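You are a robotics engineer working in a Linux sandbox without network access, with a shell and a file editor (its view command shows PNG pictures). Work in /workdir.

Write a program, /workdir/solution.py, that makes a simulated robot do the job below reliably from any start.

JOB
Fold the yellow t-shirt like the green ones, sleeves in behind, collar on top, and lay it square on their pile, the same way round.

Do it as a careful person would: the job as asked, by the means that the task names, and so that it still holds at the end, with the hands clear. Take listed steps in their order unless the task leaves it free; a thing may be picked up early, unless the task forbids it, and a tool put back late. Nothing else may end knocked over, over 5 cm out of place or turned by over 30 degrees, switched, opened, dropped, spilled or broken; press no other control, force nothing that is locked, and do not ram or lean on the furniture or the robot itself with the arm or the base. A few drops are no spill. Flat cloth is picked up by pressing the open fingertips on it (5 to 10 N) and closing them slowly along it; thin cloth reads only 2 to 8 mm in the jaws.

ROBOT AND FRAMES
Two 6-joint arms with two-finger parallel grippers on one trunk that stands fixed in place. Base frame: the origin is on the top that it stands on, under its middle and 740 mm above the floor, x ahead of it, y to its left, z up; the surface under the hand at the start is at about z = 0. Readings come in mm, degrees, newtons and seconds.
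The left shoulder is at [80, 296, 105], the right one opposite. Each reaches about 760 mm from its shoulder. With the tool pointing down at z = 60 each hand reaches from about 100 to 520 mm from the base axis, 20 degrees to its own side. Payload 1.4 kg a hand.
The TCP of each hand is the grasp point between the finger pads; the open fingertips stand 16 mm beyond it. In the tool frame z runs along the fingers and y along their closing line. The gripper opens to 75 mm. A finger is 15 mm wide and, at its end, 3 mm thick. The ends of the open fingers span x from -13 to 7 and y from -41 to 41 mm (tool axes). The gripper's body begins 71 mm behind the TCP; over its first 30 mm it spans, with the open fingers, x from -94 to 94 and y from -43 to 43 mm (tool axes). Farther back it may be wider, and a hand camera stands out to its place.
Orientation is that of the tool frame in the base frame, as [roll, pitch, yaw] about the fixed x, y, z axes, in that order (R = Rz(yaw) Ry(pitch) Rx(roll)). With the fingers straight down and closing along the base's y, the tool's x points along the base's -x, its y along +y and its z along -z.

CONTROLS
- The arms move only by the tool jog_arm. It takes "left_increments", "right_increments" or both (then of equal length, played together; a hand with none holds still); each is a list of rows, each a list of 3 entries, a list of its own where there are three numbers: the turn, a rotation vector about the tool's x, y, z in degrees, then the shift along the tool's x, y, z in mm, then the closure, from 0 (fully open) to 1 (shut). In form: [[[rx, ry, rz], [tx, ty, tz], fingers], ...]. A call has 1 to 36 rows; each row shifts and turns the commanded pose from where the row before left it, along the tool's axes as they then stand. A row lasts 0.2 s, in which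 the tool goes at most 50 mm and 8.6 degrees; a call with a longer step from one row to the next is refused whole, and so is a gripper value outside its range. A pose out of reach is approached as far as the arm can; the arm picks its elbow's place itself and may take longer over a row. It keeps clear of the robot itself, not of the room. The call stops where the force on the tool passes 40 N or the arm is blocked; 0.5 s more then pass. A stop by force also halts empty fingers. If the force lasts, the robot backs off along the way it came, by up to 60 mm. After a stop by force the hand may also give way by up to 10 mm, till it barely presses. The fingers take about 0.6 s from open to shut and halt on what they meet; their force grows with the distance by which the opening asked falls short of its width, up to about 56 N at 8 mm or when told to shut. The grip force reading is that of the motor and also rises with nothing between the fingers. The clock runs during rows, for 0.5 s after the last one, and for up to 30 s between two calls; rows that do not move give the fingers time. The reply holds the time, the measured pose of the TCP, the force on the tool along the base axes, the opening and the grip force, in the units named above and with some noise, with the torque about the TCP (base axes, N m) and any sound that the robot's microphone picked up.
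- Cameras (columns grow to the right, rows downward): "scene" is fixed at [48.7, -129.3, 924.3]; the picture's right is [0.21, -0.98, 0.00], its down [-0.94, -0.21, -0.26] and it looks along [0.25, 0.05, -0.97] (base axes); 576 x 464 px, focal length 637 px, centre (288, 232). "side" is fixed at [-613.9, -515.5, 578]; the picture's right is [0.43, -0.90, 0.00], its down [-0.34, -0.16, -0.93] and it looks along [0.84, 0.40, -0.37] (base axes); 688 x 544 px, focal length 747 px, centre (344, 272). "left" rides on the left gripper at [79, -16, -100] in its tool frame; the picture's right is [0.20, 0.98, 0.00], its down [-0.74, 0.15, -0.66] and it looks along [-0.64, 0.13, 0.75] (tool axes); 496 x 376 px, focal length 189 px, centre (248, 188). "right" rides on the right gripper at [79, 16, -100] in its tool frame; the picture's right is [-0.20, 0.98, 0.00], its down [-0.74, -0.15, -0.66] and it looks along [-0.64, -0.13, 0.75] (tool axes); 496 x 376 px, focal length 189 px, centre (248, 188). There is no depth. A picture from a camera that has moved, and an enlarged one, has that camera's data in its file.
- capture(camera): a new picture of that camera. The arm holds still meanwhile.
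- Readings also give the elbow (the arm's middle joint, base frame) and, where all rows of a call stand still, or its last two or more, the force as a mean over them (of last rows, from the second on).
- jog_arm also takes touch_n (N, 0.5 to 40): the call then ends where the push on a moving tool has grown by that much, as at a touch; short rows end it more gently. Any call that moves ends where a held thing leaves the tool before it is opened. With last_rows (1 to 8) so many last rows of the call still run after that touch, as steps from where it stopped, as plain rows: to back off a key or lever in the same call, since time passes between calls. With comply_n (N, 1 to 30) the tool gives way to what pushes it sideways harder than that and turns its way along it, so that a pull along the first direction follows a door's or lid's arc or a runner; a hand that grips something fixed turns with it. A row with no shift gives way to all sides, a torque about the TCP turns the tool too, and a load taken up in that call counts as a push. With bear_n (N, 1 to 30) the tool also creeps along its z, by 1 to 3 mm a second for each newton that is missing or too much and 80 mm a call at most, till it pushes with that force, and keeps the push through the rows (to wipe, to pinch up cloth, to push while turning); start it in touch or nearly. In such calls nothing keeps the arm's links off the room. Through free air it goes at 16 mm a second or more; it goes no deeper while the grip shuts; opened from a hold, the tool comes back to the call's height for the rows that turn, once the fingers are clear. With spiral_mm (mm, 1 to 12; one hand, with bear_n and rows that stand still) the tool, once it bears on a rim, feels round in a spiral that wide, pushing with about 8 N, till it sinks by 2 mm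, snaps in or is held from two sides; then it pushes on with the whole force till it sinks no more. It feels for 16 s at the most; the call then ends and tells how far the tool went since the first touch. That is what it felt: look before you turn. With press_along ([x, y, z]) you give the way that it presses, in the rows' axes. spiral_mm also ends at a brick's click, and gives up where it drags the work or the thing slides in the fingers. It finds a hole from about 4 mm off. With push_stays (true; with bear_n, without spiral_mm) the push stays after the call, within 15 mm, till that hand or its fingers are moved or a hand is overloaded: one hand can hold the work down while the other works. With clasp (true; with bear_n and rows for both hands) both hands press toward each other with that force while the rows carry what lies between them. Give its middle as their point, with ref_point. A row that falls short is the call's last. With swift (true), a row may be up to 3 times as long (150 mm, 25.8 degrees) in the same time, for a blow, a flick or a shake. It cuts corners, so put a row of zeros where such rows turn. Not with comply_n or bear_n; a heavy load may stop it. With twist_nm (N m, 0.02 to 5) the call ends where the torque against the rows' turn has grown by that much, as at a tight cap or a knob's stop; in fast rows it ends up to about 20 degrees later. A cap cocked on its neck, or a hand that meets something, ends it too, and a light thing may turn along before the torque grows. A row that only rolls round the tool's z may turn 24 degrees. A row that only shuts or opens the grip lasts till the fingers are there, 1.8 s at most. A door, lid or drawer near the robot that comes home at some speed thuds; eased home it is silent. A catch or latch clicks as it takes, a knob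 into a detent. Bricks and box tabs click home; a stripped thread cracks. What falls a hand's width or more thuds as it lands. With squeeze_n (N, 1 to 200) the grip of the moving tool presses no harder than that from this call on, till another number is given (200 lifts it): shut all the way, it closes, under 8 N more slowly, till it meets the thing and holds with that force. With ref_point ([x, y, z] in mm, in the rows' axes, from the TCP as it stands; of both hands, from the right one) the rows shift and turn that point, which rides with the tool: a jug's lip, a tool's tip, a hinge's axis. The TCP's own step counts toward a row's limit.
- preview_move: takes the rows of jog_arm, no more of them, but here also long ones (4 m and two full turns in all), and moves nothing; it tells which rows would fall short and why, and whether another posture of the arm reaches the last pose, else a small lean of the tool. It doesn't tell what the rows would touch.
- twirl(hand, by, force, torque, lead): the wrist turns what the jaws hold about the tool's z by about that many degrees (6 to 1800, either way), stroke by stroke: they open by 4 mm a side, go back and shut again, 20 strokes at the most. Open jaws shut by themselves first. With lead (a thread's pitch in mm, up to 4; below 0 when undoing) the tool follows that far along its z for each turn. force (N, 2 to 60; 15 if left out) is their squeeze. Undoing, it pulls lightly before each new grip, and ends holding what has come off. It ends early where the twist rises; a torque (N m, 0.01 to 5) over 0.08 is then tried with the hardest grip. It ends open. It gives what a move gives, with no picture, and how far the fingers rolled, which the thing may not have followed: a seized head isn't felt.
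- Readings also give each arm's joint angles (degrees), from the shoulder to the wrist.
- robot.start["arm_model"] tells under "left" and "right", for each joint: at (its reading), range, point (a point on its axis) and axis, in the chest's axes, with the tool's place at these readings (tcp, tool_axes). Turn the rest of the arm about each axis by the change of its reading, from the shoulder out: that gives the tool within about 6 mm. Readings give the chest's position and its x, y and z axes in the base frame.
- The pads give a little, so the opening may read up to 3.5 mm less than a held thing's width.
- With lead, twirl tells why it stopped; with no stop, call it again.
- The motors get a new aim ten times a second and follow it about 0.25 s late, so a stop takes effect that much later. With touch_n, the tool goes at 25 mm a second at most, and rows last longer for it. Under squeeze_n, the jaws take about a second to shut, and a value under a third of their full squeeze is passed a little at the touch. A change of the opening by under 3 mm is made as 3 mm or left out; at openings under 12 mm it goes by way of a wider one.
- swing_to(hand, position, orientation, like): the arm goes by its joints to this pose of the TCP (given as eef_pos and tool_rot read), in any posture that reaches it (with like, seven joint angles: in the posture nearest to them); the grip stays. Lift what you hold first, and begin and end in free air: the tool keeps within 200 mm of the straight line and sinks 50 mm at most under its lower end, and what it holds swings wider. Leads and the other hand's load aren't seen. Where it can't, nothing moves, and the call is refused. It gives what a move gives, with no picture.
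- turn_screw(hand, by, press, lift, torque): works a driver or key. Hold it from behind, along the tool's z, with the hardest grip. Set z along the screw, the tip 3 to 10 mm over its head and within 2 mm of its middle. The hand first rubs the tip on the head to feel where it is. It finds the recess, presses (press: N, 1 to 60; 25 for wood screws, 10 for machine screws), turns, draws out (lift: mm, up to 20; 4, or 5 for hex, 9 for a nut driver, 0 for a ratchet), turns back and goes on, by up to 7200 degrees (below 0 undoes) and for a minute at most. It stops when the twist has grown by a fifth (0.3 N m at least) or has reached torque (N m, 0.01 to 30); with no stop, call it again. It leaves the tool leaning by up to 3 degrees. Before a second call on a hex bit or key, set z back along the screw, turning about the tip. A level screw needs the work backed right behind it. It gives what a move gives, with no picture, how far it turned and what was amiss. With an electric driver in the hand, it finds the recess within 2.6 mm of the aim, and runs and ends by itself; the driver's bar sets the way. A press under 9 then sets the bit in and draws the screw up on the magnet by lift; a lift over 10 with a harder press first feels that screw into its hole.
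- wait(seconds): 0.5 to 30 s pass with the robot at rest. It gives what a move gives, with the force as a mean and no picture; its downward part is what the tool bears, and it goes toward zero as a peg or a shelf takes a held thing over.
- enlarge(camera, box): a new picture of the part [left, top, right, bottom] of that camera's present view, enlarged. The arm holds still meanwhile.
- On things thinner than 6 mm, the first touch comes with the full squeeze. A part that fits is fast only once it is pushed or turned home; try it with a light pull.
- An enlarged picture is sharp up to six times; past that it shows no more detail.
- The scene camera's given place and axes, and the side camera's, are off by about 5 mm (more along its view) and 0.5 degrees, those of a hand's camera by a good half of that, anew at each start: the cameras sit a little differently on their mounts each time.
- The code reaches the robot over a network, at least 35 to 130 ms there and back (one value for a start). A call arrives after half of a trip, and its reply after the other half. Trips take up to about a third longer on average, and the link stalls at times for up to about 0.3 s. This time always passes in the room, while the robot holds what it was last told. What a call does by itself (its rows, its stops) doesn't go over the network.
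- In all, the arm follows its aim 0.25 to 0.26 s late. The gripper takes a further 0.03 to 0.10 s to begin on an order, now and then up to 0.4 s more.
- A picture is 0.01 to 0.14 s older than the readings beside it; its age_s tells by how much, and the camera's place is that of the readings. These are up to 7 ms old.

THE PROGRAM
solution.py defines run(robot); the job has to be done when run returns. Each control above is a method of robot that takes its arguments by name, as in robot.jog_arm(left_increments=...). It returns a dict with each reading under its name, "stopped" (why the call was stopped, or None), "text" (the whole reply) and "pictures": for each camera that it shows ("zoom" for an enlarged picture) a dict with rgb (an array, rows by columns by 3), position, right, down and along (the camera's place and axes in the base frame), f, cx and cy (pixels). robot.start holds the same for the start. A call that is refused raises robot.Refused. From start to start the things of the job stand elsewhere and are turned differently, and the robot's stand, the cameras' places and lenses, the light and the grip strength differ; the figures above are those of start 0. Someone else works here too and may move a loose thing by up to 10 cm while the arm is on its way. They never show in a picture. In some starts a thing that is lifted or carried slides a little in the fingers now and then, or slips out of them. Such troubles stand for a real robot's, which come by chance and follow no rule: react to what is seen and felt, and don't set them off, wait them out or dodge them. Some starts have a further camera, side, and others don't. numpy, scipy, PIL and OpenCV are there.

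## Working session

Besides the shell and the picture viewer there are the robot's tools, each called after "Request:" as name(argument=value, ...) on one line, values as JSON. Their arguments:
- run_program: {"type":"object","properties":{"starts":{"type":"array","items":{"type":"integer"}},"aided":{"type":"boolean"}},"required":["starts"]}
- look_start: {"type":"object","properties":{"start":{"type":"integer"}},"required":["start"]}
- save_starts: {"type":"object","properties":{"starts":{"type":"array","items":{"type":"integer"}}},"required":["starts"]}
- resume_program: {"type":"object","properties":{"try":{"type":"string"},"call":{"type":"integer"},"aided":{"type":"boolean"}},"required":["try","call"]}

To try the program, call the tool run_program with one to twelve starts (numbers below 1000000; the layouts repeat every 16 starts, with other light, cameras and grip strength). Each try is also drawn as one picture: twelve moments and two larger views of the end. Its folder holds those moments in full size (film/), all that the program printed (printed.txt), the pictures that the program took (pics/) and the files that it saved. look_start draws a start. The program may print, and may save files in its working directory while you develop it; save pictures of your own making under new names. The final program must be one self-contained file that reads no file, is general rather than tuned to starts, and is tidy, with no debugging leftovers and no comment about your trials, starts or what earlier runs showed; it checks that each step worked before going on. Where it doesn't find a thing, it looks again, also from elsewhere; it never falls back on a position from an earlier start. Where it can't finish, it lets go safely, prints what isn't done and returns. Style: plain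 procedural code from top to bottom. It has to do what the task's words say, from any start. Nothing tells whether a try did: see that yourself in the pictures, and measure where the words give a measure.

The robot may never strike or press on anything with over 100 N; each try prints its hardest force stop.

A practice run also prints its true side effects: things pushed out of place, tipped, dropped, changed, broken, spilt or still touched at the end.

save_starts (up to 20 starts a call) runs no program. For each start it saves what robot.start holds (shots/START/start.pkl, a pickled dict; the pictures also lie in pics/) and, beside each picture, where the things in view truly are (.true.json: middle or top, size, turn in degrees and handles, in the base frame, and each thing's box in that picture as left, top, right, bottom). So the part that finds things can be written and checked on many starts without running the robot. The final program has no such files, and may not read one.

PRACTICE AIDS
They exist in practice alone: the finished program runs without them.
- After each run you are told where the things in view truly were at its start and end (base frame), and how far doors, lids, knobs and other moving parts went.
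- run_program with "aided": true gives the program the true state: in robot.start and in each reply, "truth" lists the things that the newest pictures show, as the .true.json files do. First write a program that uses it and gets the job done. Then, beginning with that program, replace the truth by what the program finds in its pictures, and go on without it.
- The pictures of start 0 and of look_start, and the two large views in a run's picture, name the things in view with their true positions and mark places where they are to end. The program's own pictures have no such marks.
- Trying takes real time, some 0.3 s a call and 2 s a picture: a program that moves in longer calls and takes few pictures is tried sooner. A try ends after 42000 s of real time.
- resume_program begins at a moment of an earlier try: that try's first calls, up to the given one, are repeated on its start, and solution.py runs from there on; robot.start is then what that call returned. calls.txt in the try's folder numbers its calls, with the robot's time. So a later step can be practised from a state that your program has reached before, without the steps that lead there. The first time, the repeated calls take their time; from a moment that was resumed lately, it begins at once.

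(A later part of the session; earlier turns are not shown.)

```bash
cd /workdir; sed -n 1,430p solution.py
```

```text
"""Folds the yellow t-shirt like the green ones and lays it on their pile.

The shirt is hung up and laid down until it lies flat on its face. Its sides are folded in with their sleeves, its
shoulders are laid on its hem, and both hands carry it to the pile. The cameras check each step; a result that is
not neat is taken up and made anew. Lengths are in mm and angles in degrees, in the base frame."""

import cv2
import numpy as np
from scipy import ndimage, optimize, spatial
from scipy.spatial.transform import Rotation as Rot

# ---------------------------------------------------------------- the arms
# A hand's pose is [x, y, z, tilt, lean, spin, closure]: the fingertips stand at x, y, z; the fingers
# tilt from straight down away from the arm's base, lean sideways, and spin about themselves.

SIDE = {"left": 1.0, "right": -1.0}
OTHER = {"left": "right", "right": "left"}
DOWN = np.diag([-1.0, 1.0, -1.0])
UPPER_ARM, FOREARM, FOREARM_BEND = 264.0, 252.2, 13.76
WRIST, HAND, HAND_OFFSET = 74.0, 165.7, 44.5
FINGERTIPS = np.array([-3.0, 0.0, 16.0])
JOINT_LOW = np.array([-135.0, -83.0, 7.0, -84.0, 8.0, -113.0])
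JOINT_HIGH = np.array([135.0, 113.0, 169.0, 84.0, 172.0, 113.0])
MAST = np.array([[0.0, 0.0, 0.0], [0.0, 0.0, 70.0], [-200.0, 0.0, 750.0]])
TO_WALL, WALL = np.array([0.70, 0.714, 0.0]), 541.0
SHELF = np.array([335.0, 620.0])
UP = np.array([0.0, 0.0, 1.0])

aim = {}  # the pose that each hand has last been sent to
last = {}  # the newest readings
room = {}  # what has been found out about the cameras and the pile


class Unfinished(Exception):
    """The job cannot go on; the message tells why."""


def unit(v):
    return np.asarray(v, float) / max(np.linalg.norm(v), 1e-9)


def heading(v):
    return np.degrees(np.arctan2(v[1], v[0]))


def toward(degrees):
    return np.array([np.cos(np.radians(degrees)), np.sin(np.radians(degrees))])


def left_of(v):
    return np.array([-v[1], v[0]])


def wrap(degrees):
    return (degrees + 180.0) % 360.0 - 180.0


def foot(hand):
    return np.array([60.0, 300.0 * SIDE[hand], 0.0])


def reach(hand, p):
    return np.linalg.norm(p[:2] - foot(hand)[:2])


def facing(hand, p):
    p = np.asarray(p, float)
    return np.degrees(np.arctan2(p[..., 1] - foot(hand)[1], p[..., 0] - foot(hand)[0]))


def axes_of(hand, poses):
    """Tool axes (n, 3, 3) of poses (n, 7)."""
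    poses = np.atleast_2d(poses)
    wrist = Rot.from_euler("YXZ", poses[:, 3:6] * [-1, 1, -1], degrees=True)
    return (Rot.from_euler("z", facing(hand, poses)[:, None], degrees=True) * wrist).as_matrix() @ DOWN


def pose_of(hand, p, axes, closure):
    """The pose with the fingertips at p and these tool axes; or one pose for each of many axes."""
    R = Rot.from_euler("z", -facing(hand, p), degrees=True).as_matrix() @ axes @ DOWN
    angles = [np.arctan2(R[..., 0, 2], R[..., 2, 2]), np.arcsin(np.clip(R[..., 1, 2], -1, 1)), np.arctan2(R[..., 1, 0], R[..., 1, 1])]
    poses = np.zeros(np.shape(axes)[:-2] + (7,))
    poses[..., :3], poses[..., 3:6], poses[..., 6] = p, -np.degrees(np.stack(angles, -1)), closure
    return poses


def posture(hand, poses):
    """Joint angles and the places of the arm's parts for poses (n, 7)."""
    poses = np.atleast_2d(poses)
    R = axes_of(hand, poses)
    p = poses[:, :3] - R @ FINGERTIPS
    x, z = R[:, :, 0], R[:, :, 2]
    root = foot(hand) + 105.0 * UP
    w = p - HAND_OFFSET * x - HAND * z - root
    yaw = np.arctan2(w[:, 1], w[:, 0])
    out = np.stack([np.cos(yaw), np.sin(yaw), 0 * yaw], 1)
    pitch = np.arctan2((z * out).sum(1), z[:, 2]) % (2 * np.pi)
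    r = (w * out).sum(1) - 20.0 - WRIST * np.sin(pitch)
    h = w[:, 2] - WRIST * np.cos(pitch)
    cosine = (r * r + h * h - UPPER_ARM ** 2 - FOREARM ** 2) / (2 * UPPER_ARM * FOREARM)
    bend = np.arccos(np.clip(cosine, -1, 1))
    shoulder = np.arctan2(r, h) - np.arctan2(FOREARM * np.sin(bend), UPPER_ARM + FOREARM * np.cos(bend))
    elbow = bend + np.radians(FOREARM_BEND)
    x0 = np.cos(pitch)[:, None] * out - np.sin(pitch)[:, None] * UP
    roll = np.arctan2((x * np.cross(z, x0)).sum(1), (x * x0).sum(1))
    swing = np.arccos(np.clip((z * np.cross(UP, out)).sum(1), -1, 1))
    angles = np.degrees(np.stack([yaw, shoulder, elbow, pitch - shoulder - elbow, swing, roll], 1))
    parts = {
        "shoulder": root + 20.0 * out,
        "elbow": root + (20.0 + UPPER_ARM * np.sin(shoulder))[:, None] * out + UPPER_ARM * np.cos(shoulder)[:, None] * UP,
        "wrist": root + (20.0 + r)[:, None] * out + h[:, None] * UP,
        "cuff": root + w,
        "body": p + R @ np.array([-44.0, 0.0, -90.0]),
        "camera": p + R @ np.array([79.0, -16.0 * SIDE[hand], -100.0]),
        "motor": root + w - 50.0 * x0,
        "tip": poses[:, :3],
    }
    return angles, 200.0 * (np.interp(poses[:, 2], [15.0, 40.0, 160.0], [0.68, 0.84, 0.95]) - cosine), parts


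def segment_distance(p, a, b):
    d = b - a
    s = np.clip(((p - a) * d).sum(-1) / (d * d).sum(-1), 0, 1)
    return np.linalg.norm(p - a - s[..., None] * d, axis=-1)


def slack(hand, poses):
    """How far poses stay inside the joints' ranges and clear of robot and room; below 0 they don't."""
    angles, stretch, parts = posture(hand, poses)
    gaps = [segment_distance(parts["camera"], parts["shoulder"], parts["elbow"]) - 62.0,
            np.linalg.norm(parts["camera"] - parts["shoulder"], axis=1) - 85.0,
            parts["camera"][:, 2] - 32.0, parts["body"][:, 2] - 48.0]
    for name, radius in (("tip", 22.0), ("camera", 28.0), ("body", 62.0), ("cuff", 50.0), ("motor", 45.0), ("wrist", 55.0)):
        at = parts[name]
        gaps += [WALL - 10.0 - radius - at @ TO_WALL,
                 segment_distance(at, foot(hand), foot(hand) + 105.0 * UP) - 45.0 - radius,
                 segment_distance(at, MAST[0], MAST[1]) - 55.0 - radius,
                 segment_distance(at, MAST[1], MAST[2]) - 28.0 - radius]
    for name in ("elbow", "wrist", "motor", "cuff"):
        under = SHELF - np.stack([parts[name] @ TO_WALL, parts[name][:, 2]], 1)
        gaps.append(np.linalg.norm(np.maximum(under, 0.0), axis=1) + np.minimum(under.max(1), 0.0) - 55.0)
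    in_range = np.minimum(angles - JOINT_LOW, JOINT_HIGH - angles).min(1)
    return np.minimum(np.minimum(in_range, stretch), np.min(gaps, axis=0) / 2.0)


def arm_balls(hand, poses):
    """The arm as a chain of balls: middles (n, m, 3) and radii (m)."""
    parts = posture(hand, poses)[2]
    balls = [(parts["camera"], 26.0), (parts["body"], 60.0), (parts["cuff"], 48.0), (parts["motor"], 42.0), (parts["tip"], 14.0),
             (0.5 * (parts["tip"] + parts["body"]), 38.0)]
    for a, b in (("shoulder", "elbow"), ("elbow", "wrist")):
        balls += [(parts[a] + s * (parts[b] - parts[a]) + 20.0 * UP, 48.0) for s in (0.25, 0.5, 0.75, 1.0)]
    return np.stack([b[0] for b in balls], 1), np.array([b[1] for b in balls])


def arms_apart(left, right):
    """The gap between the two arms for paired poses."""
    a, ra = arm_balls("left", left)
    b, rb = arm_balls("right", right)
    return (np.linalg.norm(a[:, :, None] - b[:, None], axis=3) - ra[:, None] - rb).min((1, 2))


def within_reach(hand, poses):
    """The poses, each with its tilt changed as little as the arm needs."""
    poses = np.array(np.atleast_2d(poses), float)
    changes = np.array(sorted(np.arange(-60.0, 121.0, 3.0), key=abs))
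    tried = np.repeat(poses[:, None], len(changes), 1)
    tried[:, :, 3] += changes
    room_left = slack(hand, tried.reshape(-1, 7)).reshape(len(poses), -1)
    return tried[np.arange(len(poses)), np.argmax(np.minimum(room_left, 0.0), axis=1)]


def plan_paths(routes, speed):
    """One pose a row for each hand, through its waypoints; the hands pass their waypoints together."""
    count = max(len(r) for r in routes.values())
    points = {h: np.array([aim[h]] + [r[min(i, len(r) - 1)] for i in range(count)], float)
              for h, r in routes.items()}
    spans = np.max([np.abs(np.diff(w, axis=0) * [1, 1, 1, 3, 3, 3, 60]).max(1) for w in points.values()], axis=0)
    marks = np.concatenate([[0.0]] + [i + np.linspace(0, 1, int(s / 12.0) + 2)[1:] for i, s in enumerate(spans)])
    fine, cost = {}, np.full(len(marks) - 1, 1e-4)
    for hand, w in points.items():
        path = within_reach(hand, np.stack([np.interp(marks, np.arange(count + 1), c) for c in w.T], 1))
        path[1:-1, 3] = ndimage.uniform_filter1d(path[:, 3], 3, mode="nearest")[1:-1]
        path[0] = w[0]
        R = Rot.from_matrix(axes_of(hand, path))
        turn = np.degrees((R[:-1].inv() * R[1:]).magnitude())
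        shift = np.linalg.norm(np.diff(path[:, :3] - R.apply(FINGERTIPS), axis=0), axis=1)
        cost = np.max([cost, shift / (0.2 * speed), turn / (8.0 if speed <= 245 else 16.0), np.abs(np.diff(path[:, 6])) / 0.34], axis=0)
        fine[hand] = path
    clock = np.concatenate([[0.0], np.cumsum(cost)])
    ticks = np.linspace(0, clock[-1], int(np.ceil(clock[-1] - 1e-6)) + 1)[1:]
    return {h: np.stack([np.interp(ticks, clock, c) for c in path.T], 1) for h, path in fine.items()}


def measured(hand):
    axes = Rot.from_euler("xyz", last[hand + "_tool_rot"], degrees=True).as_matrix()
    gap = last[hand + "_finger_gap"]
    closure = 1.0 if gap < 12.0 else opening(gap)
    return pose_of(hand, np.array(last[hand + "_eef_pos"], float) + axes @ FINGERTIPS, axes, closure)


def anchor(robot, hand):
    """Makes the commanded pose known again: the hand is sent to where it stands."""
    aim[hand] = measured(hand)
    try:
        last.update(robot.swing_to(hand=hand, position=last[hand + "_eef_pos"], orientation=last[hand + "_tool_rot"]))
    except robot.Refused:
        return


def rows_of(hand, path):
    """The rows that take a hand from where it is aimed through a path's poses."""
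    poses = np.vstack([aim[hand], path])
    R = Rot.from_matrix(axes_of(hand, poses))
    turns = (R[:-1].inv() * R[1:]).as_rotvec(degrees=True)
    shifts = R[:-1].inv().apply(np.diff(poses[:, :3] - R.apply(FINGERTIPS), axis=0))
    return [[t.tolist(), s.tolist(), float(np.clip(c, 0, 1))] for t, s, c in zip(turns, shifts, poses[1:, 6])]


def play(robot, paths):
    """Sends the hands along paths of one pose a row. False if the robot stopped short."""
    count = max(len(p) for p in paths.values())
    paths = {h: np.asarray(p)[np.minimum(np.arange(count), len(p) - 1)] for h, p in paths.items()}
    for first in range(0, count, 36):
        rows = {hand + "_increments": rows_of(hand, path[first:first + 36]) for hand, path in paths.items()}
        swift = any(np.linalg.norm(turn) > 8.55 or np.linalg.norm(shift) > 49.5 for some in rows.values() for turn, shift, _ in some)
        try:
            reply = robot.jog_arm(**rows, **({"swift": True} if swift else {}))
        except robot.Refused:
            return False
        last.update(reply)
        for hand, path in paths.items():
            aim[hand] = np.array(path[first:first + 36][-1])
        if reply["stopped"] or any("out of reach" in key for key in reply):
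            for hand in paths:
                anchor(robot, hand)
            return False
    return True


def move(robot, routes, speed=240.0, rest=0):
    paths = plan_paths(routes, speed)
    return play(robot, {h: np.vstack([p] + [p[-1:]] * rest) for h, p in paths.items()})


def changed(pose, xy=None, z=None, tilt=None, lean=None, spin=None, closure=None):
    """A copy of a pose with some of its values replaced."""
    pose = np.array(pose, float)
    for where, value in ((slice(0, 2), xy), (2, z), (3, tilt), (4, lean), (5, spin), (6, closure)):
        if value is not None:
            pose[where] = value
    return pose


def opening(mm):
    return 1.0 - mm / 75.0


# ---------------------------------------------------------------- handling cloth

ELBOW_ROOM = 36.0


def offset_for(errors):
    """How far to aim off, given the errors of one kind that the cameras have shown so far."""
    return np.mean(room[errors], axis=0)


def parked(hand):
    """A pose that leaves the table free for the scene camera."""
    return np.array([*{"left": (60.0, 480.0), "right": (130.0, -510.0)}[hand], 110.0, 0.0, 0.0, 0.0, opening(40)])


def ready(hand):
    """The pose by way of which a hand leaves its parking place and returns to it."""
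    return changed(parked(hand), xy=foot(hand)[:2] + [190.0, -20.0 * SIDE[hand]], z=130.0)


def grip_choices(hand, xy, closing, leeway, z):
    """Poses that pinch at a point along a heading, as (cost, pose), best first."""
    ways = np.array([(closing + half + turn, tilt, lean, abs(turn), abs(lean))
                     for half in (0.0, 180.0) for turn in np.unique(np.linspace(-leeway, leeway, 13))
                     for tilt in np.arange(-60.0, 61.0, 5.0) for lean in (0.0, -10.0, 10.0, -20.0, 20.0)])
    axes = Rot.from_euler("ZYX", np.stack([ways[:, 0] - 90.0, -ways[:, 1], ways[:, 2]], 1), degrees=True).as_matrix() @ DOWN
    poses = pose_of(hand, np.array([xy[0], xy[1], z]), axes, 0.0)
    out = 10.0 * unit(xy - foot(hand)[:2])
    fits = np.min([slack(hand, poses + [*step, 0, 0, 0, 0]) for step in ((0, 0, 0), (*out, 30), (*-out, 30))], axis=0) >= 0
    radial = np.abs(np.sin(np.radians(poses[:, 5]))) * max(reach(hand, xy) - 380.0, 0.0)
    cost = np.abs(ways[:, 1]) + 4.0 * ways[:, 4] + 32.0 * ways[:, 3] / (leeway + 1.0) + 0.04 * np.abs(poses[:, 5]) + 0.4 * radial
    return [(cost[i], poses[i]) for i in np.argsort(cost) if fits[i]]


def holds(hand):
    return 0.8 < last[hand + "_finger_gap"] < 25.0 and aim[hand][6] > 0.99


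def route_to(hand, pose, clear):
    """Waypoints through free air to a pose."""
    route = [changed(aim[hand], z=max(aim[hand][2], clear))]
    if SIDE[hand] * (aim[hand][1] - foot(hand)[1]) > 60.0 and aim[hand][0] < 200.0:
        route.append(changed(ready(hand), spin=0.4 * pose[5], closure=pose[6]))
    return route + [changed(pose, z=max(pose[2], clear)), pose]


def give_of(hand, xy):
    """How far beyond the fingertips the soft arm has to be sent to press with about 7 N."""
    return 13.0 + 0.04 * max(reach(hand, xy) - 240.0, 0.0)


def droop_of(hand, xy):
    """How much lower than they read the fingertips of a far stretched arm may stand."""
    return 0.12 * max(reach(hand, xy) - 430.0, 0.0)


def closing_line(hand, pose, way):
    """The level direction in which the fingers close, the one of its two senses that lies nearer to way."""
    line = unit(axes_of(hand, pose)[0, :2, 1])
    return line if line @ way > 0 else -line


def pinch(robot, grips, inward, wanted=None, gap=36.0, clear=75.0, press=True):
    """Presses the open fingertips on the cloth and closes them. grips: hand -> pose; inward: hand -> way into the cloth.

    With wanted (hand -> depth) a hand takes an edge: its camera sets one finger about so far inside that edge,
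    and the hand moves as it closes, so that this finger stands still.
    Returns the holds: for each hand its pose and how far inside the edge it has closed."""
    lines = {h: closing_line(h, g, inward[h]) for h, g in grips.items()}
    slides = {h: (0.5 * gap if wanted else 8.0) * line for h, line in lines.items()}
    shorts = {h: (0.9 if wanted else 0.0) * droop_of(h, g) * toward(facing(h, g)) for h, g in grips.items()}
    starts = {h: within_reach(h, changed(g, g[:2] - slides[h] + shorts[h], closure=opening(gap)))[0] for h, g in grips.items()}
    hovers = {h: changed(s, z=s[2] + 20.0 + droop_of(h, s)) for h, s in starts.items()}
    routes = {h: route_to(h, hover, starts[h][2] + clear) for h, hover in hovers.items()}
    longest = max(len(r) for r in routes.values())
    if not move(robot, {h: r[:1] * (longest - len(r)) + r for h, r in routes.items()}, speed=300.0):
        return {}
    lows = {h: changed(s, s[:2] - 0.5 * np.clip(measured(h)[:2] - s[:2], -12.0, 12.0),
                       s[2] + (7.0 - 0.8 * give_of(h, s) + 0.5 * droop_of(h, s) if press else 0.0)) for h, s in starts.items()}
    play(robot, {h: np.array([0.5 * (hovers[h] + low), low, low]) for h, low in lows.items()})
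    wanted, astray = wanted or dict.fromkeys(grips, 0.0), list(grips) if wanted else []
    depths = dict(wanted)
    for moves_left in (2, 1, 0):
        paths = {}
        for hand in astray:
            lowest = measured(hand)[:3] - 10.0 * abs(axes_of(hand, measured(hand))[0, 2, 0]) * UP
            inside = edge_under(picture_of(robot, hand), lowest, lines[hand], gap)
            depths[hand] = wanted[hand] if inside is None else inside + 0.5 * gap
            step = np.clip(wanted[hand] - depths[hand], -25.0, 25.0)
            low = within_reach(hand, changed(lows[hand], lows[hand][:2] + step * lines[hand]))[0]
            if abs(step) > 7.0 and moves_left and np.linalg.norm(low[:2]) > 138.0:
                top = max(hovers[hand][2], measured(hand)[2] + 18.0 + droop_of(hand, low))
                lifted, over, lows[hand] = changed(lows[hand], z=top), changed(low, z=top), low
                paths[hand] = np.array([lifted, lifted, lifted, over, over, 0.5 * (over + low), low, low])
        astray = list(paths)
        if paths:
            play(robot, paths)
    held, paths = {}, {}
    for hand, grip in grips.items():
        at, slide = measured(hand), slides[hand]
        deeper = max(aim[hand][2] - at[2] + give_of(hand, at), 3.0) if press else 0.0
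        back = unit(foot(hand)[:2] - at[:2])
        pressed = changed(aim[hand], aim[hand][:2] + 0.7 * deeper * back, aim[hand][2] - deeper)
        shut = changed(pressed, pressed[:2] + slide + 0.6 * droop_of(hand, at) * back, pressed[2] - 2.0, closure=1.0)
        paths[hand] = np.vstack([0.5 * (aim[hand] + pressed), np.linspace(pressed, shut, 6), shut])
        held[hand] = (changed(grip, at[:2] + slide, at[2], closure=1.0),
                      wanted[hand] + np.clip(depths[hand] - wanted[hand], -10.0, 10.0))
    for _ in range(3):
        if play(robot, paths):
            break
        paths = {h: np.vstack([np.linspace(aim[h], path[-1], 7)[1:], path[-1]]) for h, path in paths.items()}
    return held


def take_hold(robot, grips, inward, depths=None, gap=36.0, least=0.0, aside=0.0):
    """Pinches; a hand that holds nothing, or less than least, tries again farther in and aside. Returns the holds, or None."""
    if grips is None:
        return None
    held = pinch(robot, grips, inward, depths, gap)
    for k in (1, 2) if least else (1,):
        again = {h: changed(g, g[:2] + 6.0 * inward[h] + k * aside) for h, g in grips.items()
                 if not holds(h) or last[h + "_finger_gap"] < least - k + 1.0}
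        if again:
            move(robot, {h: [changed(aim[h], closure=opening(30.0)), changed(aim[h], z=grips[h][2] + 50.0, closure=opening(30.0))] for h in again})
            held.update(pinch(robot, again, inward, depths and {h: depths[h] + 6.0 for h in again}, gap + 6.0, 50.0))
    if all(holds(hand) for hand in grips):
        return held
    let_go(robot)
    return None


def carry(robot, routes, speed, rest=0):
    """Moves hands that hold cloth. If one loses it or is stopped on the way, both set it down and the answer is False."""
    arrived = move(robot, routes, speed, rest) or all(np.linalg.norm(aim[h][:3] - route[-1][:3]) < 45.0 for h, route in routes.items())
    if arrived and all(holds(hand) for hand in routes):
        return True
    let_go(robot)
    return False


def set_down(robot, routes, speed):
    """Carries cloth along routes; their last step makes up for how far the soft arms have trailed until then."""
    if not carry(robot, {h: route[:-1] for h, route in routes.items()}, speed):
        return False
    lags = {h: np.clip(aim[h][:2] - measured(h)[:2], -12.0, 12.0) for h in routes}
    return carry(robot, {h: [changed(route[-1], route[-1][:2] + lags[h])] for h, route in routes.items()}, 0.7 * speed)


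def held_at(hand, xy, z):
    """The pose of a hand that holds cloth at a point, as upright as it can."""
    return changed(aim[hand], xy, z, tilt=min(aim[hand][3], 20.0), lean=0.0)


def is_parked(hand):
    return np.linalg.norm(aim[hand][:3] - parked(hand)[:3]) < 1.0


def park(robot, leads):
    """Sends hands to their parking places by way of leads (hand -> waypoints); one by one if they are stopped."""
    routes = {h: lead + [ready(h), parked(h)] for h, lead in leads.items() if not is_parked(h)}
    if not routes or move(robot, routes, speed=300.0):
        return
    for hand in 2 * list(routes):
        clear = changed(aim[hand], aim[hand][:2] + 0.25 * (ready(hand)[:2] - aim[hand][:2]), max(aim[hand][2], 100.0) + 20.0)
        if is_parked(hand) or move(robot, {hand: [clear, ready(hand), parked(hand)]}):
            continue
        axes = axes_of(hand, ready(hand))[0]
        try:
            last.update(robot.swing_to(hand=hand, position=(ready(hand)[:3] - axes @ FINGERTIPS).tolist(),
                                       orientation=Rot.from_matrix(axes).as_euler("xyz", degrees=True).tolist()))
            aim[hand] = changed(ready(hand), closure=aim[hand][6])
        except robot.Refused:
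```

```bash
cd /workdir; sed -n 431,860p solution.py
```

```text
            continue


def let_go(robot, away=None, gap=24.0, hands=tuple(SIDE), stay=False):
    """Lowers what the hands hold, opens them, strokes the cloth out along away (hand -> step) and parks them.

    A hand that lies on its side rises as it opens, so that its lower finger doesn't press on what is under it."""
    shut = [hand for hand in hands if aim[hand][6] > 0.9]
    high = [hand for hand in shut if holds(hand) and aim[hand][2] > 90.0]
    if high:
        move(robot, {h: [changed(aim[h], z=70.0)] for h in high})
    if shut:
        rises = {h: 1.8 + gap * max(abs(axes_of(h, aim[h])[0, 2, 1]) - 0.5, 0.0) for h in shut}
        play(robot, {h: np.array([changed(aim[h], z=aim[h][2] + k * rises[h], closure=opening(gap)) for k in (0.5, 0.9, 1.0)]) for h in shut})
    leads = {h: 2 * [changed(aim[h], z=max(aim[h][2], 110.0))] for h in hands}
    for hand in shut:
        off = aim[hand][:2] + (away[hand] if away else 0.0)
        leads[hand] = [changed(aim[hand], off, aim[hand][2] + (25.0 if aim[hand][3] < 60.0 else 6.0), closure=opening(gap)),
                       changed(aim[hand], off + 30.0 * unit(ready(hand)[:2] - off), aim[hand][2] + 80.0, closure=opening(gap))]
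    if stay:
        move(robot, leads, speed=300.0)
    else:
        park(robot, leads)


def carried(hand, grip, xy, z, upright=1.0, turn=0.0):
    """The pose of a hand that has carried its hold elsewhere, turned it, and come so much of the way upright."""
    spin = grip[5] + wrap(facing(hand, xy) - facing(hand, grip)) - turn
    return changed(grip, xy, z, (1.0 - upright) * grip[3], (1.0 - upright) * grip[4], spin, 1.0)


def grips_for(wishes, z=0.0):
    """The best poses to pinch with, or None. wishes: hand -> (point, closing heading, leeway)."""
    choices = {}
    for hand, (xy, closing, leeway) in wishes.items():
        choices[hand] = grip_choices(hand, np.asarray(xy, float), closing, leeway, z)[:100]
        if not choices[hand]:
            return None
    if len(choices) == 1:
        return {hand: found[0][1] for hand, found in choices.items()}
    pairs = sorted(((a + b, left, right) for a, left in choices["left"] for b, right in choices["right"]), key=lambda p: p[0])
    clear = arms_apart(np.array([p[1] for p in pairs]), np.array([p[2] for p in pairs])) >= ELBOW_ROOM
    return dict(zip(SIDE, pairs[np.argmax(clear)][1:])) if clear.any() else None


def leaned_apart(routes, gap=ELBOW_ROOM):
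    """Routes of both hands, with the hands leaned and spun as little as it takes to keep the arms a gap apart."""
    leans, spins = np.array([(lean, spin) for lean in np.arange(0.0, 41.0, 5.0) for spin in (0.0, -15.0, 15.0)]).T
    i, j = np.indices((len(leans), len(leans))).reshape(2, -1)
    cost = leans[i] ** 2 + leans[j] ** 2 + 2.0 * (spins[i] ** 2 + spins[j] ** 2)
    result = {hand: [] for hand in SIDE}
    for poses in zip(routes["left"], routes["right"]):
        hinge = np.array([*left_of(unit(poses[0][:2] - poses[1][:2])), 0.0])
        tried = []
        for hand, pose in zip(SIDE, poses):
            turns = Rot.from_rotvec(np.outer(leans, SIDE[hand] * hinge), degrees=True) * Rot.from_rotvec(np.outer(spins, UP), degrees=True)
            tried.append(within_reach(hand, pose_of(hand, pose[:3], turns.as_matrix() @ axes_of(hand, pose)[0], pose[6])))
        fits = np.minimum(slack("left", tried[0]), 0.0)[i] + np.minimum(slack("right", tried[1]), 0.0)[j]
        best = np.argmax(300.0 * (np.minimum(arms_apart(tried[0][i], tried[1][j]), gap) + 3.0 * fits) - cost)
        result["left"].append(tried[0][i[best]])
        result["right"].append(tried[1][j[best]])
    return result


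def tipped(hand, pose, way, degrees):
    """The pose with the hand's body leaned toward a level direction."""
    turn = Rot.from_rotvec(degrees * np.array([*left_of(unit(way)), 0.0]), degrees=True)
    return pose_of(hand, pose[:3], turn.as_matrix() @ axes_of(hand, pose)[0], pose[6])


def arc(hand, hold, step, end, rise, tip, turn=0.0):
    """Waypoints that carry a held edge over by a step and turn it; the hand ends higher by end and leaned that way by tip."""
    lift = 0.5 * give_of(hand, hold)
    route = [changed(hold, z=hold[2] + lift)]
    for s in np.linspace(0.0, 1.0, 7)[1:]:
        xy = hold[:2] + (0.5 - 0.5 * np.cos(np.pi * s)) * step
        z = hold[2] + lift + (end - lift) * s + rise * np.linalg.norm(step) * np.sin(np.pi * s)
        route.append(tipped(hand, carried(hand, hold, xy, z, s, s * turn), step, tip * s))
    return route


# ---------------------------------------------------------------- seeing
# Pictures are redrawn as seen from straight above, on one grid over the table.

CELL = 2.0
GRID = np.stack(np.meshgrid(np.arange(-160.0, 800.0, CELL), np.arange(-760.0, 620.0, CELL), indexing="ij"), -1)


def picture_of(robot, camera):
    return robot.capture(camera=camera)["pictures"][camera]


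def cells_of(places):
    """The rows and the columns of the grid at which places (n, 2) lie."""
    return tuple(np.clip(np.rint(np.nan_to_num((places - GRID[0, 0]) / CELL)), 0, np.array(GRID.shape[:2]) - 1).astype(int).T)


def project(picture, points):
    """Pixel (column, row) and depth of points (..., 3)."""
    d = np.asarray(points, float) - picture["position"]
    depth = d @ np.asarray(picture["along"], float)
    scale = picture["f"] / np.maximum(depth, 1.0)
    return np.stack([picture["cx"] + scale * (d @ np.asarray(picture["right"], float)),
                     picture["cy"] + scale * (d @ np.asarray(picture["down"], float))], -1), depth


def sample(picture, xy, z):
    """The picture's colours at places (rows, columns, 2) of a level plane, and which of them it shows."""
    pixels, depth = project(picture, np.concatenate([xy, np.full(xy.shape[:2] + (1,), float(z))], -1))
    rgb = np.asarray(picture["rgb"], np.float32)
    shown = (depth > 20.0) & (pixels > 1.0).all(-1) & (pixels < np.array(rgb.shape[1::-1]) - 1.0).all(-1)
    pixels = np.clip(pixels - 0.5, -5.0, 5000.0).astype(np.float32)
    return cv2.remap(cv2.GaussianBlur(rgb, (0, 0), 0.8), pixels[..., 0], pixels[..., 1], cv2.INTER_LINEAR), shown


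def tints(colours):
    """How yellow and how green colours are, whatever their brightness."""
    r, g, b = np.moveaxis(np.log(colours + 4.0), -1, 0)
    return (g - b) - 0.6 * (r - g), g - r


def largest_patch(mask, least=1.0):
    """The largest patch of a mask, with those that have at least this share of its size."""
    labels, count = ndimage.label(ndimage.binary_opening(mask, iterations=1))
    if not count:
        return np.zeros_like(mask)
    sizes = np.bincount(labels.ravel())[1:]
    return ndimage.binary_fill_holes(np.isin(labels, 1 + np.flatnonzero(sizes >= least * sizes.max())))


def yellow_mask(colours, shown, least):
    """Where the yellow cloth is, told from the bare table round it."""
    yellow, green = tints(colours)
    lit = shown & (colours.max(-1) > 0.3 * np.percentile(colours.max(-1)[shown], 80))
    warm = lit & (green < -0.03)
    if warm.sum() < 200:
        return np.zeros_like(shown)
    table, cloth = np.percentile(yellow[warm], [20.0, 99.0])
    if cloth - table < 0.2:
        return np.zeros_like(shown)
    for _ in range(3):
        mask = largest_patch(shown & (green < 0.0) & (colours.max(-1) > 25.0) & (yellow > 0.5 * (table + cloth)), least)
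        rim = ndimage.binary_dilation(mask, iterations=12) & ~ndimage.binary_dilation(mask, iterations=3) & warm
        if mask.sum() < 50 or rim.sum() < 50:
            break
        table, cloth = np.median(yellow[rim]), np.median(yellow[mask])
    return mask


def outline_of(mask):
    contour = max(cv2.findContours(mask.astype(np.uint8), cv2.RETR_EXTERNAL, cv2.CHAIN_APPROX_NONE)[0], key=len)[:, 0]
    return GRID[contour[:, 1], contour[:, 0]]


def on_table(xy):
    return (xy @ TO_WALL[:2] < WALL - 3.0) & (xy @ TO_WALL[:2] > -240.0)


def with_hidden_corners(mask, shown):
    """The mask with the corners that the picture's border cuts off: their two edges are carried on until they meet."""
    outline, whole = outline_of(mask), mask.astype(np.uint8)
    cut = ndimage.binary_dilation(~shown, iterations=3)[cells_of(outline)]
    for first in np.flatnonzero(cut & ~np.roll(cut, 1)):
        count = np.argmin(np.roll(cut, -first))
        a, p, q, b = np.roll(outline, -first, axis=0)[np.array([-40, 0, count, count + 40]) % len(outline)]
        lengths = np.linalg.lstsq(np.stack([unit(p - a), unit(b - q)], 1), q - p, rcond=None)[0]
        if count > 5 and (0.0 < lengths).all() and (lengths < 170.0).all():
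            cv2.fillConvexPoly(whole, np.transpose(cells_of(np.array([p, p + lengths[0] * unit(p - a), q]))[::-1]).astype(np.int32), 1)
    return ndimage.binary_fill_holes(whole)


def shirt_in(picture, z=4.0, least=1.0):
    """The places that the yellow shirt and its print cover, its outline, and where the bare table shows; or None."""
    colours, in_view = sample(picture, GRID, z)
    shown = in_view & on_table(GRID)
    mask = yellow_mask(colours, shown, least) if shown.any() else shown
    if mask.sum() * CELL ** 2 < 4000.0:
        return None
    sealed = ndimage.binary_fill_holes(mask | ndimage.binary_closing(mask, iterations=6))
    printed = ndimage.binary_opening(sealed & (colours[..., 2] > colours[..., 0] + 3.0) & (colours[..., 2] > colours[..., 1]))
    mask = with_hidden_corners(ndimage.binary_fill_holes(mask | printed), in_view)
    warmth, light = np.log((colours[..., 0] + 4.0) / (colours[..., 2] + 4.0)), colours.max(-1)
    bare = shown & ~mask & (warmth > np.median(warmth[shown & ~mask]) - 0.16) & (light > 0.42 * np.median(light[shown]))
    return {"mask": mask, "points": GRID[mask], "outline": outline_of(mask), "area": mask.sum() * CELL ** 2, "print": GRID[printed],
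            "bare": bare, "colours": colours, "picture": picture}


def edges_along(points, origin, axis, stations):
    """The cloth's right and left edges (offsets to the left of an axis) at stations along that axis."""
    along, across = (points - origin) @ axis, (points - origin) @ left_of(axis)
    slices = [across[np.abs(along - v) <= 2.5] for v in stations]
    return np.array([(s.min(), s.max()) if len(s) else (np.nan, np.nan) for s in slices])


def stitched(shirt, middle, inward, offsets, edge):
    """Whether a line of stitches runs just inside an edge; edge is how far inward it lies at offsets from its middle."""
    along, steps = np.arange(offsets[0], offsets[-1]), np.arange(-45.0, 70.0)
    colours, _ = sample(shirt["picture"], middle - along[:, None, None] * left_of(inward) + steps[:, None] * inward, 6.0)
    line = ndimage.gaussian_filter(np.log(colours[..., :2].sum(-1) + 8.0), (4.0, 1.2), order=(0, 2))
    near = np.abs(steps - np.interp(along, offsets, edge)[:, None] - 16.0) < 8.0
    return np.percentile((line * near).max(1), 15.0) > 0.012


def reach_past(shirt, places, out):
    """How far the cloth reaches past places, along out; nan where something hides its edge."""
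    past = np.array([edges_along(shirt["points"], place, -left_of(out), [0.0])[0, 1] for place in places])
    return np.where(shirt["bare"][cells_of(places + np.outer(past + 9.0, out))], past, np.nan)


def body_frame(shirt, axis):
    """The middle of the hem, the direction to the collar, the width and the length of a shirt that lies flat."""
    points = shirt["points"]
    hem = points.mean(0)
    for _ in range(3):
        hem = hem + axis * np.percentile((points - hem) @ axis, 1.0)
        stations = np.arange(35.0, 230.0, 8.0)
        edges = edges_along(points, hem, axis, stations)
        seen = np.isfinite(edges[:, 0])
        slope, offset = np.polyfit(stations[seen], edges[seen].mean(1), 1)
        hem, axis = hem + offset * left_of(axis), unit(axis + slope * left_of(axis))
    ends = edges_along(points, hem, -left_of(axis), np.arange(-60.0, 61.0, 10.0))
    start = np.nanmedian(ends[:, 0])
    return {"hem": hem + start * axis, "axis": axis, "width": np.nanmedian(edges[:, 1] - edges[:, 0]) + CELL,
            "length": np.nanpercentile(ends[:, 1], 75) - start + CELL}


def wrinkles_in(shirt, box):
    """How deeply wrinkles shade the top of a folded shirt, apart from its collar and its print."""
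    colours, local = shirt["colours"], (GRID - box["middle"]) @ frame_of(box["axis"]).T
    unprinted = ~ndimage.binary_dilation(colours[..., 2] > 0.8 * colours[..., 0], iterations=4)
    plain = unprinted & (np.abs(local) < 0.5 * box["size"] - 16.0).all(-1)
    light = np.log(colours[..., 0] + 4.0)
    broad, fine = (ndimage.gaussian_filter(light * plain, s) / (ndimage.gaussian_filter(1.0 * plain, s) + 1e-6) for s in (9.0, 1.8))
    shade = np.maximum(broad - fine, 0.0)[plain & (np.linalg.norm(local - [0.5 * box["size"][0], 0.0], axis=-1) > 62.0)]
    return np.sqrt((shade ** 2).sum() / max(len(shade), 1))


def box_of(shirt, axis):
    """The rectangle that a folded shirt fills, with how fully it does, how far anything sticks out, and its wrinkles."""
    origin = shirt["points"].mean(0)
    best = None
    for turn in np.arange(-24.0, 25.0, 1.0):
        way = toward(heading(axis) + turn)
        frame = np.array([way, left_of(way)])
        local = (shirt["points"] - origin) @ frame.T
        low, high = np.percentile(local, [1.5, 98.5], axis=0)
        size = (high - low) / 0.97
        if best is None or size.prod() < best["size"].prod():
            best = {"middle": origin + 0.5 * (low + high) @ frame, "axis": way, "size": size, "fill": shirt["area"] / size.prod(),
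                    "out": (np.abs(local - 0.5 * (low + high)) - 0.5 * size).max()}
    return {**best, "wrinkles": wrinkles_in(shirt, best)}


def edge_under(picture, tips, inward, gap):
    """How far inside the cloth's edge the point between the fingertips stands, along inward; None if no edge shows.

    Fingers that stand a wide gap apart throw their shadow on the edge, which is then sought farther beside them."""
    steps = np.arange(-62.0, 62.5, 1.0)
    near = left_of(inward) * np.sign(left_of(inward) @ (np.asarray(picture["position"], float)[:2] - tips[:2]))
    beside = np.arange(14.0, 32.0, 2.0) if gap > 51.0 else np.arange(6.0, 15.0, 2.0)
    colours, _ = sample(picture, tips[:2] + steps[None, :, None] * inward + beside[:, None, None] * near, tips[2] + 2.0)
    yellow = np.median(tints(colours)[0], axis=0)
    yellow = np.clip(yellow, *np.percentile(yellow, [20.0, 80.0]))
    rise = np.convolve(yellow, np.repeat([1.0, -1.0], 12) / 12.0, "valid")
    return -(steps[np.argmax(rise)] + 11.5) if rise.max() > 0.1 else None


def plate_seen(picture, hand):
    """Where the inner end of an arm's base plate seems to be, and where it is; None if it is out of view."""
    x, y = np.meshgrid(np.arange(-25.0, 145.5, 0.5), np.arange(145.0, 265.5, 0.5), indexing="ij")
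    plate = (np.abs(x - foot(hand)[0]) < 35.0) & (y > 200.0)
    colours, shown = sample(picture, np.stack([x, SIDE[hand] * y], -1)[50:-50, 50:-50], 2.0)
    if shown.mean() < 0.3:
        return None
    dark, bright = np.percentile(colours.sum(-1)[shown], [3.0, 80.0])
    vote = shown * np.clip(4.0 * (0.5 * (dark + bright) - colours.sum(-1)) / (bright - dark + 1.0), -1.0, 1.0)
    fit = cv2.matchTemplate(2.0 * plate.astype(np.float32) - 1.0, vote.astype(np.float32), cv2.TM_CCORR) / np.abs(vote).sum()
    if fit.max() < 0.8:
        return None
    shift = 25.0 - 0.5 * np.array(np.unravel_index(np.argmax(fit), fit.shape))
    place = np.array([foot(hand)[0], 200.0 * SIDE[hand], 2.0])
    return place + [shift[0], SIDE[hand] * shift[1], 0.0], place


def remounted(picture, error):
    """The picture with its camera shifted (mm) and turned (degrees) by error."""
    turn = Rot.from_rotvec(error[3:], degrees=True)
    axes = {k: turn.apply(np.array(picture[k], float)) for k in ("right", "down", "along")}
    return {**picture, **axes, "position": np.asarray(picture["position"], float) + error[:3]}


def scene_error(picture):
    """How the scene camera sits on its mount, judged by the robot's own base plates."""
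    marks = [mark for mark in (plate_seen(picture, hand) for hand in SIDE) if mark]

    def misfit(error):
        pixels = [project(remounted(picture, error), true)[0] - project(picture, seen)[0] for seen, true in marks]
        return np.concatenate(pixels + [error / [5.0, 5.0, 8.0, 0.5, 0.5, 0.5]])

    return optimize.least_squares(misfit, np.zeros(6)).x


# ---------------------------------------------------------------- the pile
# A folded shirt is known by its middle and the direction to its collar.

PILE_TOP = 40.0
FOLDED = np.array([228.0, 186.0])
PILE_CORNER = np.array([112.0, 88.0])
HALF_TOP = np.array([[-110.0, 0.0], [-109.0, 76.0], [-99.0, 86.0], [88.0, 89.0], [98.0, 63.0], [110.0, 50.0], [100.0, 24.0], [98.0, 0.0]])


def frame_of(axis):
    return np.array([axis, left_of(axis)])


def rays_to_plane(picture, pixels, z):
    """Where pixels (n, 2) lie on a level plane."""
    slopes = (pixels - [picture["cx"], picture["cy"]]) / picture["f"]
    rays = slopes @ np.array([picture["right"], picture["down"]], float) + picture["along"]
    position = np.asarray(picture["position"], float)
    return position[:2] + rays[:, :2] * ((z - position[2]) / np.minimum(rays[:, 2:], -1e-3))


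def green_mask(colours, shown):
    """Where the green cloth is, and where there is light enough to tell."""
    light = colours.sum(-1)
    r, g, b = np.moveaxis(np.log(colours + 4.0), -1, 0)
    lit = shown & (light > 0.3 * np.percentile(light[shown], 70))
    return (g - r > max(np.percentile((g - r)[lit], 20.0) + 0.14, 0.04)) & (g - b > 0.04), lit


def green_top(picture):
    """The upper face of the pile: places that it covers, places of its print, and pixels of its free edge."""
    colours, shown = sample(picture, GRID, PILE_TOP)
    if (shown & on_table(GRID)).sum() < 5000:
        return None
    greenish, lit = green_mask(colours, shown & on_table(GRID))
    green, light = largest_patch(lit & greenish), colours.sum(-1)
    if green.sum() * CELL ** 2 < 5000.0:
        return None
    blue = lit & (colours[..., 2] > 1.16 * colours[..., 1]) & ndimage.binary_dilation(green, iterations=8)
    top = largest_patch(green & (light > 0.72 * np.median(light[green])) | ndimage.binary_dilation(blue, iterations=2))
    hidden = ~shown | ndimage.binary_opening(~lit & ~greenish, iterations=3)
    free = top & ~ndimage.binary_erosion(top) & ~ndimage.binary_dilation(hidden, iterations=4)
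    if blue.sum() < 30 or free.sum() < 60:
        return None
    return GRID[top], GRID[blue], project(picture, np.column_stack([GRID[free], np.full(free.sum(), PILE_TOP)]))[0][::2]


def pile_corner(picture, tips, axis):
    """Where the right corner of the pile's crease lies, as the fingertips will find it; None if it doesn't show."""
    steps = np.arange(-140.0, 140.0, CELL)
    colours, shown = sample(picture, tips[:2] + steps[:, None, None] * axis + steps[None, :, None] * left_of(axis), PILE_TOP - 4.0)
    greenish, lit = green_mask(colours, shown)
    green = largest_patch(greenish & lit)
    columns = np.flatnonzero(green.any(0))
    if len(columns) < 25:
        return None
    return tips[:2] + np.median(steps[np.argmax(green[:, columns[10:40]], axis=0)]) * axis + steps[columns[0]] * left_of(axis)


def off_outline(points, middle, axis):
    """How far points lie from the outline of a folded shirt."""
    local = np.stack([(points - middle) @ axis, np.abs((points - middle) @ left_of(axis))], 1)
    return segment_distance(local[:, None], HALF_TOP[:-1], HALF_TOP[1:]).min(1)


def drooped(picture, tips, droop):
    """A hand's picture, with the hand turned about its fingertips (degrees about x and y) and raised (mm) by droop."""
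    turn, lever = np.array([droop[0], droop[1], 0.0]), np.asarray(picture["position"], float) - tips
    return remounted(picture, np.concatenate([Rot.from_rotvec(turn, degrees=True).apply(lever) - lever + droop[2] * UP, turn]))


def pile_in(picture, tips, known=None):
    """The pile in a hand's picture, as the fingertips will find it, with the hand's droop; None if it doesn't show.

    known is where its middle has been found from close by."""
    top = green_top(picture)
    if top is None:
        return None
    covered, printed, edge = top

    def misfit(x):
        off = off_outline(rays_to_plane(drooped(picture, tips, x[3:]), edge, PILE_TOP), x[:2], toward(x[2]))
        return np.concatenate([off / 4.0, x[3:] / [3.0, 3.0, 10.0], np.tile((x[:2] - known) / 4.0, 20) if known is not None else []])

    middle = covered.mean(0)
    to_collar = middle - printed.mean(0)
    fits = [optimize.least_squares(misfit, [*middle, heading(to_collar) + turn, 0.0, 0.0, 0.0], loss="soft_l1", f_scale=0.7, max_nfev=25)
            for turn in (-40.0, 0.0, 40.0)]
    x = min(fits, key=lambda fit: fit.cost).x
    fit = np.percentile(misfit(x)[:len(edge)], 80)
    sure = np.linalg.norm(to_collar - 43.0 * toward(x[2])) < 15.0 and fit < 1.5 and np.abs(x[3:5]).max() < 10.0
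    return {"middle": x[:2] if sure else middle, "axis": toward(x[2]), "droop": x[3:], "sure": sure}


# ---------------------------------------------------------------- spreading the shirt out
# The shirt is laid face down between the robot and the wall, with its hem toward the wall.

OUT = TO_WALL[:2]
ALONG = -left_of(OUT)
MIDDLE, HEM, HEM_SPAN = 213.0, 430.0, 282.0
CHEST = np.array([260.0, 0.0])
PATIENCE = 3300.0


def spot(along, out):
    return along * ALONG + out * OUT


def scene_picture(robot):
    return remounted(picture_of(robot, "scene"), room["scene error"])


def look(robot):
    """The yellow shirt as it lies; if the scene camera misses it, the right hand's camera looks round."""
    shirt = shirt_in(scene_picture(robot))
    if shirt is None:
        let_go(robot)
        shirt = shirt_in(scene_picture(robot))
    for along in (MIDDLE, MIDDLE + 250.0, MIDDLE - 200.0):
        if shirt is None:
            shirt = shirt_in(look_from(robot, view_of(spot(along, 200.0))))
    if shirt is None:
        raise Unfinished("the yellow t-shirt can't be seen")
    return shirt


def face_up(shirt):
    return len(shirt["print"]) * CELL ** 2 > 300.0
```

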